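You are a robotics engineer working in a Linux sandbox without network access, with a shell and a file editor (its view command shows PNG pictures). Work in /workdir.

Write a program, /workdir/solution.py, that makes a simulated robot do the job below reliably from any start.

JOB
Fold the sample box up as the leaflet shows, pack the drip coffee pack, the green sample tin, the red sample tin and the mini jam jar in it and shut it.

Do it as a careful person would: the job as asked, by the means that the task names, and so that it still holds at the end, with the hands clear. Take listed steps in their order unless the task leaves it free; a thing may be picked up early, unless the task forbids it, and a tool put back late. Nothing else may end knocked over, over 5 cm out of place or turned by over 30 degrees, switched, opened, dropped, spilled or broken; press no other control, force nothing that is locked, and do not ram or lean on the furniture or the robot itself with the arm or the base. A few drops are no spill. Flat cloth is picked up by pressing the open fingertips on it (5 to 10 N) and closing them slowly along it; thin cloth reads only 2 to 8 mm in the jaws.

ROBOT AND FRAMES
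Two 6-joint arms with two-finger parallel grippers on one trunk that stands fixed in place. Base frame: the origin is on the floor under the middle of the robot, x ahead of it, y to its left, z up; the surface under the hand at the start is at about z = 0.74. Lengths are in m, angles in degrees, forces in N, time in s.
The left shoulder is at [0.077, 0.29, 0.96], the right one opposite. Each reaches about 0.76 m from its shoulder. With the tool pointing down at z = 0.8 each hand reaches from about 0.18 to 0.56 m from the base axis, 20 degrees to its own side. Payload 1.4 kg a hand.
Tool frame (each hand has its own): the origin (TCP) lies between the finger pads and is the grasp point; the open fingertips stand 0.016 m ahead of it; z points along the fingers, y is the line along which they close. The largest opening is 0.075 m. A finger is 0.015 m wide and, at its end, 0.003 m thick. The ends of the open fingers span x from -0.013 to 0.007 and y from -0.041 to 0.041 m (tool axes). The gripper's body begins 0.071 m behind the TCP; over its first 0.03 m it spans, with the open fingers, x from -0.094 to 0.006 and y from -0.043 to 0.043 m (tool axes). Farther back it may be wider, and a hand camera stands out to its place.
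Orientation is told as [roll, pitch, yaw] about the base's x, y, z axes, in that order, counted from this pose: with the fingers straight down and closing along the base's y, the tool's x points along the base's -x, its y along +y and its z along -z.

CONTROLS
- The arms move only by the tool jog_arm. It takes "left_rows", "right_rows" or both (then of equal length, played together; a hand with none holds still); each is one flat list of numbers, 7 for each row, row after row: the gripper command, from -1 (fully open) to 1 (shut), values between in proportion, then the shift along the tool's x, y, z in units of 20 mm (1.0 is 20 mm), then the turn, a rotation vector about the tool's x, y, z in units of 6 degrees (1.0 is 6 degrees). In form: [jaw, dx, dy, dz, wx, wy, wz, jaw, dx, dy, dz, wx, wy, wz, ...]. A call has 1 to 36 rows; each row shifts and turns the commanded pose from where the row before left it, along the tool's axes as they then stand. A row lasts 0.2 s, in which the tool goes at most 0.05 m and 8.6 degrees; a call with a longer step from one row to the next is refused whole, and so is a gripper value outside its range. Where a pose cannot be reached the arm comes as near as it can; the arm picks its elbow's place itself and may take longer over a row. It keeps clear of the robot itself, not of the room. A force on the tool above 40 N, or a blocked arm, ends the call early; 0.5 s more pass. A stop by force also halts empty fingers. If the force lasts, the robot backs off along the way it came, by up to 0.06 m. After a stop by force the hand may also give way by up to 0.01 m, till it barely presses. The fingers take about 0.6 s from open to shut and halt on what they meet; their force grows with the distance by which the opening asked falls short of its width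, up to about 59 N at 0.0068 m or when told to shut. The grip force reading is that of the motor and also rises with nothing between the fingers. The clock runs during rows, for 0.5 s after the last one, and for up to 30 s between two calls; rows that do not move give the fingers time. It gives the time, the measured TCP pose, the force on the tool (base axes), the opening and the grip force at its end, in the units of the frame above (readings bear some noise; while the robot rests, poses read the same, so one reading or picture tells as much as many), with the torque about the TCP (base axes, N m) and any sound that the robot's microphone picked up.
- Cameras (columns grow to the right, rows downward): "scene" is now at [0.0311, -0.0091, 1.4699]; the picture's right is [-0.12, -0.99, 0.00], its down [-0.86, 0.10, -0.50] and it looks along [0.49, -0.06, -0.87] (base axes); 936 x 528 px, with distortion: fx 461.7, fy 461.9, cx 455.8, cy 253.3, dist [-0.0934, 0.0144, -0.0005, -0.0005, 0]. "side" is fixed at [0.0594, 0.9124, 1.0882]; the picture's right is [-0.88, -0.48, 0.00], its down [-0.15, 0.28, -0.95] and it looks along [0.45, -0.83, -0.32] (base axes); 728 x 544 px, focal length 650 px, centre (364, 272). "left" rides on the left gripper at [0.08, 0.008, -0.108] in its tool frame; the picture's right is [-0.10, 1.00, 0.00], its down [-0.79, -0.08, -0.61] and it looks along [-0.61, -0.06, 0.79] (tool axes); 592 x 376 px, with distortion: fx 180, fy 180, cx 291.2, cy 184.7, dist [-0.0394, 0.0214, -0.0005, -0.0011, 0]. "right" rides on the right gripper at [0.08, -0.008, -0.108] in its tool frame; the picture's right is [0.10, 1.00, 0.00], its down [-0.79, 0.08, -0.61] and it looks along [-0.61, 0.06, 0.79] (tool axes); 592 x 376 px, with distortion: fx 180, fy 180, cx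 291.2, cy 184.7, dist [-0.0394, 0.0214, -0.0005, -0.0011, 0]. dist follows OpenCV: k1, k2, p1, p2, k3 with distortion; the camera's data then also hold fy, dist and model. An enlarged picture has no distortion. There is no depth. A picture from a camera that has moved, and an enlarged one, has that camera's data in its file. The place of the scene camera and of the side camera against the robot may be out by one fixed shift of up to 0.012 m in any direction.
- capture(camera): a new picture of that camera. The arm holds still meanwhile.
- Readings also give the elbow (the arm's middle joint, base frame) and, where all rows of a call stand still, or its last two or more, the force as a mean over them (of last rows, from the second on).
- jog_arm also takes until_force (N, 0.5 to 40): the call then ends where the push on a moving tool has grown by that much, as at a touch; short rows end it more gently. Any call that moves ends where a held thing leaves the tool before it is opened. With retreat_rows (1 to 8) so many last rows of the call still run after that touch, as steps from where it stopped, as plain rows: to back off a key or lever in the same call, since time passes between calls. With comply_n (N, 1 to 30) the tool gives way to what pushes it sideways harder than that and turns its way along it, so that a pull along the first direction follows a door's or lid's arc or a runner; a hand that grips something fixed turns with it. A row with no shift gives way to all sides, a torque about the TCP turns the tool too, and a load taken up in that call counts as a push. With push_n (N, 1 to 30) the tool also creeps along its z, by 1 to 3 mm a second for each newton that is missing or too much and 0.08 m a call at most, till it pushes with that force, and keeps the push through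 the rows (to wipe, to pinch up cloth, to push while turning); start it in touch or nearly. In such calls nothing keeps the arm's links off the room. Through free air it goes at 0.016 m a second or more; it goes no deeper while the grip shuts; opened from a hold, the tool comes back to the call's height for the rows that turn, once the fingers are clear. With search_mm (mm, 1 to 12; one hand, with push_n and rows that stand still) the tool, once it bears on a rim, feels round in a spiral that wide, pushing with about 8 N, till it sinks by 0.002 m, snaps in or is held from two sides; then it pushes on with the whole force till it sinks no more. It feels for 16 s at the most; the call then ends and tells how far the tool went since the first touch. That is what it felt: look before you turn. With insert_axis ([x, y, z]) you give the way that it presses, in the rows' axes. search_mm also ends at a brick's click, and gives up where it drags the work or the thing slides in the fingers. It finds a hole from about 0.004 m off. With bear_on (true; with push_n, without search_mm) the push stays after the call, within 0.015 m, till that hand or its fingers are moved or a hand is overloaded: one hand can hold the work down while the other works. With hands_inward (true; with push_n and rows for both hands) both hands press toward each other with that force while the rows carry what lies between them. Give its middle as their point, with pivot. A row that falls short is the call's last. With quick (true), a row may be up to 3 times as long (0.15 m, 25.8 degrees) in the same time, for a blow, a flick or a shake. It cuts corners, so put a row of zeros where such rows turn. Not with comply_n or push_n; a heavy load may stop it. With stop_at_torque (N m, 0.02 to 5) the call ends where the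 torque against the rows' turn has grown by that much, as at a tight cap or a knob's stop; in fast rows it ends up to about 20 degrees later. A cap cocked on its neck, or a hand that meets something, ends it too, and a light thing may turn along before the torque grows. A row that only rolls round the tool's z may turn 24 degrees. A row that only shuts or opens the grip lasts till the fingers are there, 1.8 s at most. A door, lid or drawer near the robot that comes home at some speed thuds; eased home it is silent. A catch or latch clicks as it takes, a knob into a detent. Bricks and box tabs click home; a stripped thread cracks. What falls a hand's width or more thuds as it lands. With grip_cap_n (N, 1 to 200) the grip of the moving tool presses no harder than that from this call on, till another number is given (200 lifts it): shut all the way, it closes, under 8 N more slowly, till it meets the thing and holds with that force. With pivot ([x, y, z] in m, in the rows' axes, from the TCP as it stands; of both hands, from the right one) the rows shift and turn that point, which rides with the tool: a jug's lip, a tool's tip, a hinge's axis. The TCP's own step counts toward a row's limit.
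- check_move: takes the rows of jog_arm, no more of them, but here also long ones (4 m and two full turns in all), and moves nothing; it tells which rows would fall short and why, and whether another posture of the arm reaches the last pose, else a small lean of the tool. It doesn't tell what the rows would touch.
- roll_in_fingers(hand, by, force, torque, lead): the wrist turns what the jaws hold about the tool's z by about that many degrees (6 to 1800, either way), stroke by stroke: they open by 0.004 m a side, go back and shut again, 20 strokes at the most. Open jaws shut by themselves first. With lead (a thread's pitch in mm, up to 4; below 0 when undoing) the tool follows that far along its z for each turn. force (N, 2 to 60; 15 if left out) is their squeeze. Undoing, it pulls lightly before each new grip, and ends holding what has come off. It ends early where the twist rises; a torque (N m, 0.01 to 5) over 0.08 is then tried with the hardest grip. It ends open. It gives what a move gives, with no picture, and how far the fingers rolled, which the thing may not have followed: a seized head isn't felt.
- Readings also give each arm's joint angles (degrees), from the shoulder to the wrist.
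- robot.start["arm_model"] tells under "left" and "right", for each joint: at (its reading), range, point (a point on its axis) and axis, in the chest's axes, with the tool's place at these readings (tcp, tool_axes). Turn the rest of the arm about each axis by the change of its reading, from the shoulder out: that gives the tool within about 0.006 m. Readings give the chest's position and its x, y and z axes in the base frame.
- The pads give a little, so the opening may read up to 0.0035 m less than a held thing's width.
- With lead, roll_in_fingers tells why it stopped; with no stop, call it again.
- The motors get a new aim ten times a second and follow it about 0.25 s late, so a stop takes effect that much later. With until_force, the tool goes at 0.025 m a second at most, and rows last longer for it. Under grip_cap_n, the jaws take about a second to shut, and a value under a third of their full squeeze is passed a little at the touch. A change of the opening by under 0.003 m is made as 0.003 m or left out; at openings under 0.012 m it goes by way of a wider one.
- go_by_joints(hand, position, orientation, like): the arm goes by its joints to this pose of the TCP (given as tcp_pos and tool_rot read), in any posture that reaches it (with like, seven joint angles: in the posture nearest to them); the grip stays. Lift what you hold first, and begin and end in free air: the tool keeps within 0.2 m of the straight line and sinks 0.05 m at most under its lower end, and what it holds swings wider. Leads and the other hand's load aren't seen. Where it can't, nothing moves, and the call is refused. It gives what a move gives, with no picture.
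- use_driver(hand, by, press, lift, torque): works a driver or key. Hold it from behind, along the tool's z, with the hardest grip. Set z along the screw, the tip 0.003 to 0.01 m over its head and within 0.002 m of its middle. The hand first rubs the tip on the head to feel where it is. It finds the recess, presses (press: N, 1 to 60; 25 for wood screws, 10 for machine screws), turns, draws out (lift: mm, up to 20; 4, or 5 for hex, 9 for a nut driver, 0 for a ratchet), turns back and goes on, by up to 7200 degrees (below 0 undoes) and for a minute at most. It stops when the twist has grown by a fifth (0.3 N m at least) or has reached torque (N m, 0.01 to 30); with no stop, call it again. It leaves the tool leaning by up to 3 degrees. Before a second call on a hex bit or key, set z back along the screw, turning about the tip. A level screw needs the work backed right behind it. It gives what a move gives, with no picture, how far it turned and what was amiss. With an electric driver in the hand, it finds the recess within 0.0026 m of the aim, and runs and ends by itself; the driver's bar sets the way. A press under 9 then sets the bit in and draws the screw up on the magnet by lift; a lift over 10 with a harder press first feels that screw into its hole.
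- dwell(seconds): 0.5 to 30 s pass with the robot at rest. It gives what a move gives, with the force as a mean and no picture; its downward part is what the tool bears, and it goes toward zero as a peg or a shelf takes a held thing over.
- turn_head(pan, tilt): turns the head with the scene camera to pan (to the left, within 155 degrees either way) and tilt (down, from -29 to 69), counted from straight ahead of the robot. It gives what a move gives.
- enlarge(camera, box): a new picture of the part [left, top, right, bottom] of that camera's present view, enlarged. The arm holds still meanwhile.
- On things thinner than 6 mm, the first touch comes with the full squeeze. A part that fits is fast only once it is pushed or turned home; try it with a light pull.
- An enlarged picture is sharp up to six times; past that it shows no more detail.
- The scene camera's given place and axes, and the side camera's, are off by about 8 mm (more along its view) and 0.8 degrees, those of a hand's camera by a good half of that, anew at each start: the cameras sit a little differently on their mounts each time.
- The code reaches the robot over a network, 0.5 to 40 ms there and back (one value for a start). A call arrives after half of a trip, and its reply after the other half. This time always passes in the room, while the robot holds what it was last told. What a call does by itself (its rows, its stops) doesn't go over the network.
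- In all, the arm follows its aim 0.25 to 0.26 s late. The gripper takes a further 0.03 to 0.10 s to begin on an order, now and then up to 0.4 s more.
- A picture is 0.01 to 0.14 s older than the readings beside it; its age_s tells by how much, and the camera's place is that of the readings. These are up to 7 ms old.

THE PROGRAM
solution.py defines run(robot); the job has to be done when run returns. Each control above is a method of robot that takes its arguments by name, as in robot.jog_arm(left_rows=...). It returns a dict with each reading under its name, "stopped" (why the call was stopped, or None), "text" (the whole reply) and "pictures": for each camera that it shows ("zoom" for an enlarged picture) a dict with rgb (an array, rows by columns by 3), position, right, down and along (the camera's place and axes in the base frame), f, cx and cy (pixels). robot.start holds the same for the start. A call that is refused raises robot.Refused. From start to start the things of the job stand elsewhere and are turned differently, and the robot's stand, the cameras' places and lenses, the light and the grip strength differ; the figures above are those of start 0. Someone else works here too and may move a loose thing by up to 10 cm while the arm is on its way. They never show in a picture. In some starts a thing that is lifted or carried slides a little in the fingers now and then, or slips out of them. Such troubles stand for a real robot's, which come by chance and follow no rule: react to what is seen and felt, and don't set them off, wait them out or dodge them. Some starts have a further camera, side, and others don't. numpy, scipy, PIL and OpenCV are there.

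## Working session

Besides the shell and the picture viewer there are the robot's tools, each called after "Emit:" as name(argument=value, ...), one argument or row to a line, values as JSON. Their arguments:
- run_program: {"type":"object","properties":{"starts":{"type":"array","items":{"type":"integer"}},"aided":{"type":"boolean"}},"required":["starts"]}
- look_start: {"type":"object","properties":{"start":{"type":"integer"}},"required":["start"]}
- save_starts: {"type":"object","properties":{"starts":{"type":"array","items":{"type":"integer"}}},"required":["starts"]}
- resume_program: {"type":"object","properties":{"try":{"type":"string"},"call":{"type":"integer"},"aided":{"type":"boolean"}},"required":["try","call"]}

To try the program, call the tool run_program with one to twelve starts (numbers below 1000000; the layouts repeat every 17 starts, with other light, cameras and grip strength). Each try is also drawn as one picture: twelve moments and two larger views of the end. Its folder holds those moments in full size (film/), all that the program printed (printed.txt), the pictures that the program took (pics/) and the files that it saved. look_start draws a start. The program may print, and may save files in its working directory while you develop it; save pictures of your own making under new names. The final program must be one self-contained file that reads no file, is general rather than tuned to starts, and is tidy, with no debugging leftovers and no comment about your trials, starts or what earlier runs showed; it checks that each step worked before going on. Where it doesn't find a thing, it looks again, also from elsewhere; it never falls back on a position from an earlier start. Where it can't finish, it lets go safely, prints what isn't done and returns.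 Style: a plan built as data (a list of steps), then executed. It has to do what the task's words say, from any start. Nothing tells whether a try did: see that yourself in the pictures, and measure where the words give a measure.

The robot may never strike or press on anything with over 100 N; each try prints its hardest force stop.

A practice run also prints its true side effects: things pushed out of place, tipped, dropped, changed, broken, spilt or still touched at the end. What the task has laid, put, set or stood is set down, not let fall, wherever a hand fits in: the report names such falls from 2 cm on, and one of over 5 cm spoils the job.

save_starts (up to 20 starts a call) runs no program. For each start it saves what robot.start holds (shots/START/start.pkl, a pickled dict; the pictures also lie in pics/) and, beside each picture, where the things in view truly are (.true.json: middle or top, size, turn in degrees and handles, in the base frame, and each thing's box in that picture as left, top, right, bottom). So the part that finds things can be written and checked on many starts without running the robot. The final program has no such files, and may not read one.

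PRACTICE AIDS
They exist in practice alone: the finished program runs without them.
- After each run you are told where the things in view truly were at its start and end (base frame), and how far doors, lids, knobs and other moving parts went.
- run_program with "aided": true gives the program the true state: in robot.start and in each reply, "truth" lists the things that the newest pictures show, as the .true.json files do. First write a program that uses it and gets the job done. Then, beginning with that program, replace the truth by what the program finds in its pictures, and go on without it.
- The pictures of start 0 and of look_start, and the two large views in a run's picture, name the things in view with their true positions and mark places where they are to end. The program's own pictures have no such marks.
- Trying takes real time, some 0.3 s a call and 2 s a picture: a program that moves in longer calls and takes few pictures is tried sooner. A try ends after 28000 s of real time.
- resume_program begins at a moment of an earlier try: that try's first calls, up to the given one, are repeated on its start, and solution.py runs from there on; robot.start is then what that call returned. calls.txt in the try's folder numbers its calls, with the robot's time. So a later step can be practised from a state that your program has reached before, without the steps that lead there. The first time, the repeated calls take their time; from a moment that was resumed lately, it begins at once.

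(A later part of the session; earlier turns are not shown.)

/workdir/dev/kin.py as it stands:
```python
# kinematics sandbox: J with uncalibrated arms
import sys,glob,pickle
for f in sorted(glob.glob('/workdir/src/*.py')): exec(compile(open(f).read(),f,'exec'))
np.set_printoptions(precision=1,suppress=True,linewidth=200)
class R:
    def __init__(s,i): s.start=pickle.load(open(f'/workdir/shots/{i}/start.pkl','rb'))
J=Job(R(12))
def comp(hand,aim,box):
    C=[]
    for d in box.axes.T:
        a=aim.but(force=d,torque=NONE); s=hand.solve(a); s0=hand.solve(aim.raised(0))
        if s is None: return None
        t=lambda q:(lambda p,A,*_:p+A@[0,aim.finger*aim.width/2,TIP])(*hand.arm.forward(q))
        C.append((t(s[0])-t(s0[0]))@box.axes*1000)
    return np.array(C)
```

```bash
cd /workdir; cat src/e_move.py
```

```text
# ---------------------------------------------------------------------- moving the box

def blend(first, second, share):
    return Box(first.centre + share * (second.centre - first.centre), first.yaw + share * (second.yaw - first.yaw), first.angle)


def swept(stops):
    """Corners of the box all along a way through these stops."""
    return np.vstack([np.vstack(blend(a, b, share).outlines())
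                      for a, b in zip(stops, stops[1:]) for share in np.linspace(0, 1, 9)])


def work_pose(job, ideal, far_side, near_side, turning=4):
    """The pose nearest to the ideal (x, y, yaw) in which the points `far_side` are clear of the
    leaflet, the left hand has room at `near_side` and opposite it, and the right one at the front."""
    left, right = (hand.arm.from_shoulder for hand in job.hands)

    def misfit(change):
        pose = ideal + change * scale
        box = Box(pose, pose[2])
        room = job.room.read(job.room.from_leaflet, [box.at(*point) for point in far_side])
        far = np.linalg.norm(left(box.at(0.018 - near_side[0], near_side[1])))
        front = np.linalg.norm(right(box.at(0.107, -0.126))) * (turning > 1)
        lack = np.r_[0.012 - room, 0.247 - left(box.at(*near_side))[0], far - 0.48, front - 0.558]
        return np.r_[change, np.maximum(lack, 0) / 0.002]

    scale = np.array([0.01, 0.02, turning])
    pose = ideal + scale * least_squares(misfit, np.full(3, 0.1), diff_step=0.01).x
    return Box(pose, pose[2], job.box.angle)


def way_to(job, goal):
    """Stops on the way to a goal that keep the box off the leaflet."""
    def room(stops):
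        return min(job.room.read(job.room.from_leaflet, swept(stops)).min(), 0.008)

    ways = [[job.box, blend(job.box, goal, 0.5), goal] for _ in range(4)]
    for k, way in enumerate(ways):
        way[1].centre[0] -= 0.02 * k
    return max(ways, key=room)


def choose_hold(job, places, leans, goal):
    """The first hold on the box with which the left hand can bring it to the goal, as a function of the box."""
    def holding(place, axes, box, width=OPEN, **more):
        return Aim(box.at(*place), box.axes @ axes, width, **more)

    options = [partial(holding, place, tool(0, lean, yaw)) for place in places for lean in leans for yaw in (-90, 90)]
    for elbow, lift in ((BENT, 0.04), (0, 0.04), (0, 0)):
        for hold in options:
            start, end = hold(job.box), hold(goal)
            if job.left.can(start, end, elbow=elbow) and job.left.can(start.raised(0.04), end.raised(lift)):
                return hold
    return options[0]


def shift_box(job, goal, press=17):
    """Slide the flat blank to a goal under the left hand's fingertips; this cannot turn it."""
    hand = job.left
    for attempt in range(7):
        on_base = choose_hold(job, ((0, 0.01, HALF), (-0.04, 0.04, HALF), (-0.04, 0.12, HALF)), [0], goal)
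        job.watch(hand, lambda box: on_base(box).raised(0.08))
        goal.yaw = job.box.yaw
        if job.box.near(goal, 0.015 + 0.004 * attempt, 1):
            return
        if not hand.solve(on_base(job.box)):
            continue
        way = goal.centre - job.box.centre
        drag = press * (np.interp(np.linalg.norm(way), (0.015, 0.06), (0.4, 0.55)) * unit(way) - Z)
        hand.insist(on_base(job.box).raised(0.008), on_base(job.box, force=-press * Z, rows=3))
        hand.move(*[hand.bearable(on_base(box, force=drag)) for box in way_to(job, goal)], step=0.015, rest=2)
        hand.insist(hand.here(width=OPEN, force=-press * Z))
        reached = hand.here(width=OPEN)
        hand.insist(reached, reached.raised(0.03), rest=0)
        job.box = Box(goal.centre + reached.tip - on_base(goal).tip, goal.yaw, job.box.angle)
    raise Trouble("the blank does not slide into place")


def steer_box(job, goal):
    """Bring the box to a goal, holding it by a side wall."""
    hand = job.left
    walls = [(0.0885 * s, 0, 0.028) for side, s in (("right", 1), ("left", -1)) if job.box.angle[side + " wall"] >= 60]
    for attempt in range(7):
        astride = choose_hold(job, walls, (0, 20, -20), goal)
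        job.watch(hand, lambda box: astride(box, 0.04).raised(0.05))
        if job.box.near(goal, 0.006 + 0.0015 * attempt, 2 + 0.4 * attempt):
            return
        if not hand.solve(astride(job.box)):
            continue
        goal.angle = job.box.angle
        hand.insist(astride(job.box, 0.04))
        hand.insist(astride(job.box, 0.003, squeeze=OPEN, rows=3), rest=5, grip=18)
        hand.insist(*[astride(box, 0.003, squeeze=OPEN).raised(0.002) for box in way_to(job, goal)[1:]], step=0.015, swing=4)
        hand.settle(0.003)
        hand.insist(astride(goal, 0.04, rows=4), astride(goal, 0.04).raised(0.04), rest=0)
        job.box = goal.copy()
    raise Trouble("the box does not move into place")


def move_box(job, pose):
    """Bring the box to the station `pose(job)`."""
    job.station = pose(job)
    (shift_box if job.box.angle["right wall"] < 60 else steer_box)(job, job.station)


def bring_back(job):
    """If the box has strayed from its station, put it back there; tells whether it had."""
    leeway = (0.045, 180) if job.box.angle["right wall"] < 60 else (0.014, 5)
    if job.box.near(job.station, *leeway) or job.box.angle["back wall"] + job.box.angle["lid"] > 15:
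        return False
    job.park(job.right)
    move_box(job, lambda _: job.station)
    job.park(job.left)
    return True


def folding_pose(job, yaw=0, turning=4):
    """Where the walls are folded."""
    corners = [(0.15, 0), (0.14, 0.134), (0.14, -0.134), (0.085, -0.185), (0.124, 0.255), (0.066, 0.32)]
    return work_pose(job, (0.41, 0.15, yaw), corners, (-0.0865, 0), turning)


def first_pose(job):
    """Where the blank can be slid without turning."""
    return folding_pose(job, job.box.yaw, 0.01)


# ------------------------------------------------------------------ moving the samples

LEANS = (0, -10, -20, -30, -38, -45, -51)     # of the hand as it takes a sample


def find_samples(job, wanted=None):
    """Find samples with the scene camera, turning the head if need be."""
    missing = list(wanted or job.samples)
    for attempt in range(3):
        if attempt:
            job.link.call("turn_head", pan=job.pan - (20 if attempt == 1 else 0), tilt=62)
        view = job.stand_back()
        missing = [sample for sample in missing if not spot_sample(view, sample, job.room)]
        if not missing and attempt != 1:
            return
    raise Trouble(f"the {missing[0].name} is not to be seen")


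def grasp(place, yaw, lean, width):
    """The aim that has the finger pads about a sample."""
    axes = tool(0, lean, yaw)
    return Aim(place + 0.011 * Z + 0.008 * axes[:, 2] * [1, 1, 0], axes, width)


def choose_grasp(job, sample, put, leans):
    """Yaw and lean for taking a sample such that `put(yaw, lean)` can follow, or None."""
    others = [other for other in job.samples if other is not sample]
    yaws = range(-60, 121, 15) if sample.round else [(sample.yaw + 90) % 180 - 90 + k for k in (-180, 0, 180)]
    choices = []
    for yaw in yaws:
        for lean in leans:
            aim = grasp(sample.place, yaw, lean, OPEN)
            fingers = aim.tip + np.array([(x, y, 0) for x in (0.007, -0.015, -0.035) for y in (-0.045, 0.045)]) @ aim.axes.T
            camera = aim.tcp + aim.axes @ BULK[0]
            gaps = [min(other.gap(fingers).min(), max(other.gap(camera) - 0.025, camera[2] - TABLE - 0.06)) for other in others]
            turning = np.degrees(np.linalg.norm(between(aim.axes, put(yaw, lean).axes)))
            choices.append((abs(lean) / 10 + abs(yaw - 30) / 90 + turning / 90 + max(0, 0.012 - min(gaps)) / 0.003, yaw, lean))
    for _, yaw, lean in sorted(choices):
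        aims = [grasp(sample.place, yaw, lean, OPEN), put(yaw, lean)]
        aims += [aim.but(tip=aim.tip + 0.008 * (X + Y)) for aim in aims]
        if abs(yaw) < 150 and job.right.can(*aims, *[aim.raised(0.08) for aim in aims]):
            return yaw, lean
    return None


def sight_sample(job, sample, near):
    """Measure a sample's place with the right hand's camera; tells whether it was near the expected."""
    view, expected, reach = job.look(job.right), sample.place, 0.012 if near else 0.024
    if fit_sample(view, sample, reach, near=near) < 0.75:
        if not spot_sample(view, sample, job.room):
            find_samples(job, [sample])
        return False
    return np.linalg.norm((sample.place - expected)[:2]) < reach


def holds(hand, sample):
    return abs(hand.width - sample.size[1] + 0.002) < 0.007


def take(job, sample, put, leans):
    """Grip a sample; returns the yaw and lean of the grip."""
    hand = job.right
    for _ in range(6):
        choice = choose_grasp(job, sample, put, leans)
        if choice is None:
            return None
        yaw, lean = choice
        turned = yaw - sample.yaw
        hand.travel(grasp(sample.place, yaw, lean, OPEN).raised(0.07))
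        if not sight_sample(job, sample, near=False):
            continue
        hand.insist(grasp(sample.place, sample.yaw + turned, lean, OPEN).raised(0.032))
        if not sight_sample(job, sample, near=True):
            continue
        aim = grasp(sample.place, sample.yaw + turned, lean, sample.size[1] + 0.012 if job.box.contains(sample.place) else OPEN)
        hand.insist(aim.raised(0.028))
        hand.settle(0.003)
        hand.insist(aim, step=0.015)
        if hand.tip()[2] < aim.tip[2] + 0.012:
            hand.settle(0.003)
            hand.move(aim.but(width=sample.size[1], squeeze=OPEN, rows=3), rest=6, grip=sample.grip)
            if holds(hand, sample):
                return sample.yaw + turned, lean
        hand.insist(aim.but(rows=3), aim.raised(0.07))
    raise Trouble(f"the {sample.name} cannot be gripped")


def carry(job, sample, put, leans, height):
    """Take a sample and set it down at the aim `put(yaw, lean)`, or back if that gets out of reach."""
    hand = job.right
    choice = take(job, sample, put, leans)
    if choice is None:
        return
    taken, target = grasp(sample.place, *choice, OPEN), put(*choice)
    offset = (hand.tip() - taken.tip) @ hand.axes[:, 0]
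    start, hand.trim = hand.aim, np.zeros(6)

    def goal():
        return target.but(tip=target.tip + offset * target.axes[:, 0] * [1, 1, 0], width=start.width, squeeze=OPEN)

    hand.insist(hand.drawn_in(start.raised(height)), hand.drawn_in(goal().raised(height)), step=0.025)
    if holds(hand, sample) and job.box.contains(target.tip):
        job.box = fit_box([job.overview(), job.look(hand)], job.box, ()) or job.box
        target = put(*choice)
        if not (hand.solve(goal()) and hand.solve(goal().raised(height))):
            target = taken
        hand.insist(goal().raised(height))
    if holds(hand, sample):
        hand.settle()
        hand.move(goal().raised(0.008), step=0.015)
    if not holds(hand, sample):
        hand.insist(hand.drawn_in(hand.here(tip=hand.aim.tip + 0.02 * Z, width=OPEN)))
        find_samples(job, [sample])
        return
    hand.settle()
    hand.insist(goal().but(force=-3 * Z, rows=3))
    free = hand.here(width=start.width + 0.008, rows=4)
    hand.trim = np.zeros(6)
    hand.insist(free, free.raised(0.02).but(rows=3), hand.drawn_in(free.raised(0.07)), step=0.02)
    sample.place = target.tip - 0.011 * Z - 0.008 * free.axes[:, 2] * [1, 1, 0]
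    sample.yaw += angles_of(target.axes)[2] - choice[0]


def within_reach(job, place):
    return np.linalg.norm(job.right.arm.from_shoulder(place)) < 0.51


def set_aside(job, sample, clear):
    """Carry a sample to a roomy spot of the table for which `clear` holds."""
    def cost(place):
        gap = min(other.gap(place) for other in job.samples if other is not sample) - sample.radius
        edge = job.room.read(job.room.from_rim, [place])[0] - sample.radius
        return max(0, 0.035 - gap) / 0.003 + max(0, 0.03 - edge) / 0.002 + np.linalg.norm(place - sample.place) / 0.2

    spots = table_grid((0.295 + sample.radius, 0.56), (-0.44, -0.15), 0.01).reshape(-1, 3)
    for spot in sorted((spot for spot in spots if clear(spot + 0.012 * (X + Y))), key=cost)[:60:6]:
        def put(yaw, lean):
            return grasp(spot, yaw if sample.round else 0, lean, OPEN)

        if choose_grasp(job, sample, put, LEANS):
            carry(job, sample, put, LEANS, 0.072 if job.box.contains(sample.place) else 0.045)
            return
    raise Trouble(f"the {sample.name} cannot be set aside")


def clear_work_place(job):
    """Set aside the samples that stand where the blank and the hands have to go, or too far off."""
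    pose = folding_pose(job)
    way = swept(way_to(job, first_pose(job)) + [pose])

    def clear(sample, place):
        x, y, _ = pose.of(place)
        return ((y < -0.36 - sample.radius or x > 0.17 + sample.radius) and within_reach(job, place)
                and np.linalg.norm((way - place)[:, :2], axis=1).min() > sample.radius + 0.035)

    for _ in range(10):
        waiting = [sample for sample in job.samples if not clear(sample, sample.place)]
        if not waiting:
            job.park(job.right)
            return
        sample = min(waiting, key=lambda s: s.place[0] + s.place[1])
        set_aside(job, sample, partial(clear, sample))
    raise Trouble("the work place does not get clear")
```

```bash
cd /workdir; ls runs/168_start93 runs/168_start93/film; sed -n 50,130p runs/168_start93/calls.txt | cut -c1-220; cat runs/168_start93/printed.txt | head -30
```

```text
runs/168_start93:
calls.txt
film
film.png
log.txt
pics
printed.txt
solution.py
steps.pkl
views.pkl

runs/168_start93/film:
00_0s.png
01_29s.png
02_53s.png
03_77s.png
04_100s.png
05_148s.png
06_174s.png
07_201s.png
08_234s.png
09_288s.png
10_311s.png
11_338s.png
50 53.9 s go_by_joints
51 53.9 s capture
52 54.0 s capture
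53 55.9 s go_by_joints
54 56.9 s jog_arm
55 56.9 s capture
56 58.0 s jog_arm
57 58.0 s capture
58 59.0 s jog_arm
59 59.9 s jog_arm
60 61.1 s jog_arm
61 65.0 s jog_arm
62 66.7 s jog_arm
63 67.7 s jog_arm
64 69.0 s jog_arm
65 69.9 s jog_arm
66 70.8 s jog_arm
67 72.2 s jog_arm
68 74.9 s jog_arm
69 75.8 s jog_arm
70 76.8 s go_by_joints
71 77.7 s jog_arm
72 77.7 s capture
73 78.9 s jog_arm
74 78.9 s capture
75 79.8 s jog_arm
76 80.8 s jog_arm
77 81.9 s jog_arm
78 85.8 s jog_arm
79 88.0 s jog_arm
80 88.9 s jog_arm
81 90.2 s jog_arm
82 91.2 s jog_arm
83 92.5 s jog_arm
84 95.2 s jog_arm
85 96.0 s jog_arm
86 97.2 s go_by_joints
87 98.2 s jog_arm
88 98.2 s capture
89 99.4 s jog_arm
90 99.4 s capture
91 100.4 s jog_arm
92 101.5 s jog_arm
93 102.5 s jog_arm
94 106.6 s jog_arm
95 111.2 s jog_arm
96 112.2 s jog_arm
97 113.5 s jog_arm
98 114.8 s jog_arm
99 117.5 s jog_arm
100 119.9 s jog_arm
101 120.9 s go_by_joints
102 121.8 s jog_arm
103 125.8 s dwell
104 125.8 s capture
105 127.0 s jog_arm
106 131.0 s dwell
107 131.0 s capture
108 132.0 s jog_arm
109 136.0 s dwell
110 137.1 s jog_arm
111 138.1 s jog_arm
112 139.0 s jog_arm
113 143.0 s dwell
114 147.5 s jog_arm
115 151.3 s jog_arm
116 152.2 s jog_arm
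117 153.5 s jog_arm
118 154.4 s jog_arm
119 155.4 s jog_arm
120 156.3 s jog_arm
121 157.6 s jog_arm
122 160.6 s jog_arm
123 161.3 s jog_arm
124 162.4 s go_by_joints
125 163.9 s go_by_joints
126 164.8 s jog_arm
127 164.8 s capture
128 164.9 s capture
129 166.9 s jog_arm
130 170.4 s jog_arm
```

View /workdir/runs/168_start93/film.png

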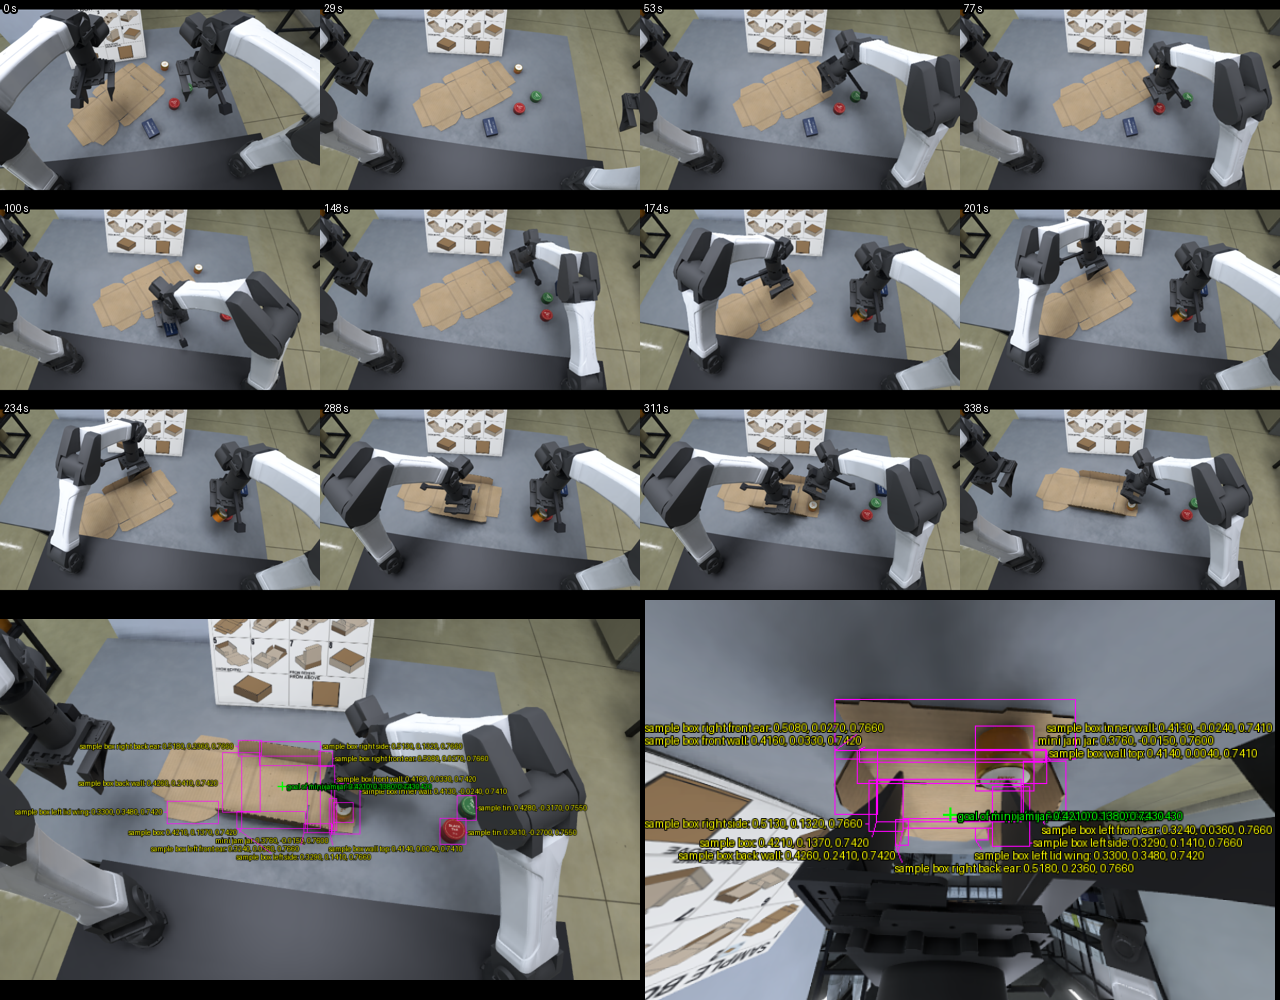

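```bash
cd /workdir; cat dev/tail.py; cat dev/replay.py; cat dev/views.py
```

```text
# ============ dev harness ============
import pickle, glob, time, traceback, os, copy
np.set_printoptions(precision=1, suppress=True, linewidth=220)
_log = open('log.txt', 'w'); _views = []; _truth = {}; _J = [None]; _t0 = time.time()
SH = {'left side': 'left wall', 'right side': 'right wall', 'lid flap': 'flap', 'left lid wing': 'left wing', 'right lid wing': 'right wing'}
AB = {'left wall': 'L', 'right wall': 'R', 'left front ear': 'LFe', 'right front ear': 'RFe', 'left back ear': 'LBe', 'right back ear': 'RBe', 'front wall': 'F', 'wall top': 'T', 'inner wall': 'I', 'back wall': 'B', 'lid': 'Lid', 'flap': 'Fl', 'left wing': 'LW', 'right wing': 'RW'}
def log(*a): print(f"{_J[0].link.state['time_s']:.0f}" if _J[0] else '', *a, file=_log, flush=True)
def _note(r):
    for t in r.get('truth', []):
        n = t['name'].replace('sample box ', ''); n = SH.get(n, n)
        if n == 'sample tin':
            old = [k for k in _truth if k.startswith('tin')]
            n = min(old, key=lambda k: np.linalg.norm(np.subtract(_truth[k]['centre'], t['centre']))) if old else 'tin0'
            if old and len(old) < 2 and np.linalg.norm(np.subtract(_truth[n]['centre'], t['centre'])) > 0.04: n = 'tin1'
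        _truth[n] = t
def true_box():
    if 'sample box' not in _truth: return None
    t = _truth['sample box']; b = Box(t['centre'], t['yaw'])
    for k in NAMES[1:]: b.angle[k] = _truth.get(k, {}).get('now', 0.)
    return b
def st(*names):
    b = true_box()
    if b is None: return ''
    return f"[{b.centre[0]:.3f} {b.centre[1]:.3f} y{b.yaw:.0f} t{_truth['sample box']['tilt']} " + ' '.join(f'{v}={b.angle[k]:.0f}' for k, v in AB.items() if v in names or k in names or (not names and abs(b.angle[k]) > 1.5)) + ']'
TRACE = {}; _calls = [0]; _last = ['']
def _call(self, control, _f=Link.call, **kw):
    try: r = _f(self, control, **kw)
    except self.robot.Refused as e: log('   !! refused', control, str(e)[:140]); raise
    _note(r); _calls[0] += 1
    odd = [str(v) for k, v in r.items() if ('reach' in k or k == 'stopped') and v] + [l for l in r['text'].split('\n') if l.startswith('heard')]
    msg = ' '.join(odd).split(' (the readings')[0].split('; ')[0].replace('the force on the tool passed its limit at', 'force')[:100]
    if odd and not ('would meet' in msg and _last[0] == 'meet'): log('   !!', msg, [f.name for f in traceback.extract_stack() if f.name not in ('move', 'insist', '_call', 'follow', 'drive')][-1])
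    for key, (names, ax) in TRACE.items():
        if key in str(_step[0]) and control == 'jog_arm':
            J = _J[0]; h = J.left if 'left_rows' in kw else J.right; fn = [f.name for f in traceback.extract_stack() if f.name not in ('move', 'insist', '_call', 'follow', 'settle', 'drive')][-1]
            if fn in ('travel', 'rise', 'hold_down', 'let_go'): continue
            tip = lambda f: (J.box.of(h.tip(f))[ax] * 1000).round().astype(int)
            log('    ', h.name[0], fn[:6], tip(1), tip(-1) if h.width > 0.002 else '', f'w{h.width * 1000:.0f} g{r[h.name + "_grasp_force"]:.0f}', ((true_box().centre - J.box.centre)[:2] * 1000).round().astype(int) if _truth else '', st(*names.split()).split(' t')[-1][:-1])
    _last[0] = 'meet' if 'would meet' in msg else ''
    return r
Link.call = _call
def _picture(self, camera):
    r = self.robot.capture(camera=camera); _note(r); p = r['pictures'][camera]; _calls[0] += 1; J = _J[0]
    rec = dict(camera=camera, pic={**p, 'rgb': cv2.imencode('.jpg', np.asarray(p['rgb'], np.uint8), [1, 97, cv2.IMWRITE_JPEG_SAMPLING_FACTOR, cv2.IMWRITE_JPEG_SAMPLING_FACTOR_444])[1]}, truth=dict(_truth), fresh=[t['name'] for t in r.get('truth', [])], job=_snap(J, 'room'), step=_step[0])
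    with open('views.pkl', 'ab') as f: pickle.dump(rec, f)
    return p
Link.picture = _picture
def _plain(o):
    if isinstance(o, (list, tuple)): return type(o)(_plain(v) for v in o)
    if isinstance(o, dict): return {k: _plain(v) for k, v in o.items()}
    if type(o).__name__ in ('Hand', 'Arm', 'Box', 'Aim', 'Sample', 'Room'): return {'__class__': type(o).__name__, **{k: _plain(v) for k, v in vars(o).items() if k not in ('link', 'tint')}}
    return copy.deepcopy(o)
def _live(o, link):
    if isinstance(o, (list, tuple)): return type(o)(_live(v, link) for v in o)
    if isinstance(o, dict) and '__class__' in o:
        x = object.__new__(globals()[o['__class__']]); vars(x).update({k: _live(v, link) for k, v in o.items() if k != '__class__'})
        if o['__class__'] == 'Hand': x.link = link; vars(x).setdefault('steady_at', 0)
        if o['__class__'] == 'Sample': y = [s for s in samples() if s.name == x.name][0]; vars(y).update({k: v for k, v in vars(x).items() if k not in ('slot', 'grip', 'size', 'neck')}); return y
        return x
    if isinstance(o, dict): return {k: _live(v, link) for k, v in o.items()}
    return o
def _snap(J, *skip):
    d = _plain({k: v for k, v in vars(J).items() if k not in ('link', 'hands') + skip})
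    return d, {k: v for k, v in J.link.state.items() if k not in ('pictures', 'truth')}
def _restore(snap, robot):
    J = object.__new__(Job); J.link = Link(robot); J.link.state = {**snap[1], **robot.start}
    vars(J).update(_live(snap[0], J.link)); J.hands = [J.left, J.right]; return J
_step = [0]
def dev_run(robot, stop=99, extra=None, tries=1, before=None):
    first = 0
    if robot.start['time_s'] > 0:
        best = None
        for f in sorted(glob.glob('/workdir/runs/*/steps.pkl'))[::-1][:40]:
            if os.path.getsize(f) < 10: continue
            for s in pickle.load(open(f, 'rb')):
                d = abs(s['job'][1]['time_s'] - robot.start['time_s'])
                if d < 2.5 and all(np.allclose(s['job'][1][h + '_tcp_pos'], robot.start[h + '_tcp_pos'], atol=4e-3) for h in HANDS) and (best is None or d < best[0] - 1e-6): best = d, f, s
        s = best[2]; J = _J[0] = _restore(s['job'], robot); _truth.update(s['truth']); _calls[0] = s['call']
        first = [p[0] for p in PLAN].index(s['name']) if s['name'] in [p[0] for p in PLAN] else s['step']; log('resumed', best[1], s['name'], round(best[0], 2))
    else: J = _J[0] = Job(robot)
    _note(robot.start); steps = []
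    if before: before(J)
    i, fails = first, []
    while True:
        name = PLAN[i][0] if i < len(PLAN) else 'end'; _step[0] = name
        steps.append(dict(step=i, name=name, job=_snap(J), truth=dict(_truth), call=_calls[0])); pickle.dump(steps, open('steps.pkl', 'wb'))
        log(f'== {i} {name} (call {_calls[0]}, real {time.time() - _t0:.0f})', st())
        if i == len(PLAN) or i >= stop: break
        try: PLAN[i][1](J); i += 1
        except Exception as e:
            log('FAILED', repr(e), [(f.name, f.lineno) for f in traceback.extract_tb(e.__traceback__)][1:], st()); fails.append(name)
            if fails.count(name) == tries or not isinstance(e, (Trouble, robot.Refused)): return
            J.clear_hands(); i = [p[0] for p in PLAN].index(GO_BACK.get(name, name))
    if extra: extra(J)
def _cal(self, views, _f=Hand.calibrate):
    e = _f(self, views)
    if len(views) > 6 or e.max() > 0.004: log('cal', self.name, len(views), self.arm.offsets, self.arm.shift * 1000, self.mount[:3] * 1000, np.degrees(self.mount[3:]), e * 1000)
    return e
Hand.calibrate = _cal
def _fit(view, box, unsure, _f=fit_box):
    with open('views.pkl', 'ab') as f: pickle.dump(dict(fit=len(view), box=_plain(box), unsure=unsure, truth=dict(_truth), step=_step[0]), f)
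    t = time.process_time(); b = _f(view, box, unsure); T = true_box()
    if b is None: log('  fit FAILED', st()); return b
    s = f'  fit {(b.centre - box.centre)[:2] * 1000} {b.yaw - box.yaw:.0f}'
    if T: s += f' err {(b.centre - T.centre)[:2] * 1000} {b.yaw - T.yaw:.1f} ' + ' '.join(f'{AB[k]}={b.angle[k]:.0f}/{T.angle[k]:.0f}' for k in NAMES[1:] if k in unsure or abs(b.angle[k] - T.angle[k]) > 6)
    else: s += ' ' + ' '.join(f'{AB[k]}={b.angle[k]:.0f}' for k in unsure)
    log(s, f'({time.process_time() - t:.1f}s)'); return b
fit_box = _fit
def true_sample(s):
    c = [t for k, t in _truth.items() if s.name.split()[-1] in k and 'centre' in t]
    return min(c, key=lambda t: np.linalg.norm(t['centre'][:2] - s.place[:2])) if c else None
def _fs(view, s, reach, twirl=9, near=False, _f=fit_sample):
    p = s.place; c = _f(view, s, reach, twirl, near); t = true_sample(s)
    if c < 0.9 or (t and np.linalg.norm(s.place[:2] - t['centre'][:2]) > 0.02) or (t and t['tilt']) or not t: log(f'  {s.name} {c:.2f} {s.place[:2] * 1000} moved {(s.place - p)[:2] * 1000}', f"err {(s.place[:2] - t['centre'][:2]) * 1000} z{t['centre'][2]} t{t['tilt']}" if t else '')
    return c
fit_sample = _fs
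def _holds(hand, s, _f=holds):
    ok = _f(hand, s)
    if not ok: log('  not held', hand.width)
    return ok
holds = _holds
def recal(J, run):
    from types import SimpleNamespace
    d = [d for d in pickle.load(open('/workdir/dev/calviews.pkl', 'rb')) if d['run'] == run][0]
    for h in J.hands: h.calibrate([SimpleNamespace(**v) for v in d['views'] if v['hand'] == h.name and 'calib' in v['step'] and v['share'] > 0.7])
def mark(name):
    steps = pickle.load(open('steps.pkl', 'rb')); J = _J[0]
    steps.append(dict(step=steps[-1]['step'], name=name, job=_snap(J), truth=dict(_truth), call=_calls[0])); pickle.dump(steps, open('steps.pkl', 'wb'))
    log(f'-- {name} (call {_calls[0]})')
def marked(f):
    def g(*a, **k): mark(f.__name__); return f(*a, **k)
    return g
# offline access to recorded views
exec(open('/workdir/dev/kin.py').read())
_s=open('/workdir/dev/tail.py').read()
import copy
exec(_s[_s.index('def _plain'):_s.index('_step = [0]')])
def recs(run,step=''):
    f=open(f'/workdir/runs/{run}/views.pkl','rb'); L=[]
    while True:
        try: r=pickle.load(f)
        except EOFError: break
        if step in str(r['step']): L.append(r)
    return L
class RR:
    def __init__(s,r,start): s.r=r; s.start=start
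    def capture(s,camera): return {'pictures':{camera:{**s.r['pic'],'rgb':cv2.imdecode(s.r['pic']['rgb'],1)}}}
def job_of(r):
    return _restore(r['job'],RR(r,{}))
def view_of(r):
    J=job_of(r)
    return J,(J.overview() if r['camera']=='scene' else J.look(getattr(J,r['camera'])))
def rgb(r): return cv2.imdecode(r['pic']['rgb'],1)[...,::-1].copy()
def sheet(ims,n=3,name='/tmp/v.png'):
    ims=list(ims)
    while len(ims)%n: ims.append(ims[0]*0)
    cv2.imwrite(name,np.vstack([np.hstack(ims[i:i+n]) for i in range(0,len(ims),n)]))
import pickle,sys,cv2,numpy as np
run,step=sys.argv[1],sys.argv[2]
f=open(f'/workdir/runs/{run}/views.pkl','rb'); L=[]
while True:
    try: r=pickle.load(f)
    except EOFError: break
    if 'pic' in r and step in str(r['step']): L.append(r)
sel=L[int(sys.argv[3]):int(sys.argv[4])] if len(sys.argv)>3 else L
print(len(L),[(r['camera'],round(r['job'][1]['time_s'])) for r in sel])
ims=[cv2.resize(cv2.imdecode(r['pic']['rgb'],1)[...,::-1],(640,380)) for r in sel]
while len(ims)%2: ims.append(ims[0]*0)
cv2.imwrite('/tmp/v.png',np.vstack([np.hstack(ims[i:i+2]) for i in range(0,len(ims),2)]))
```

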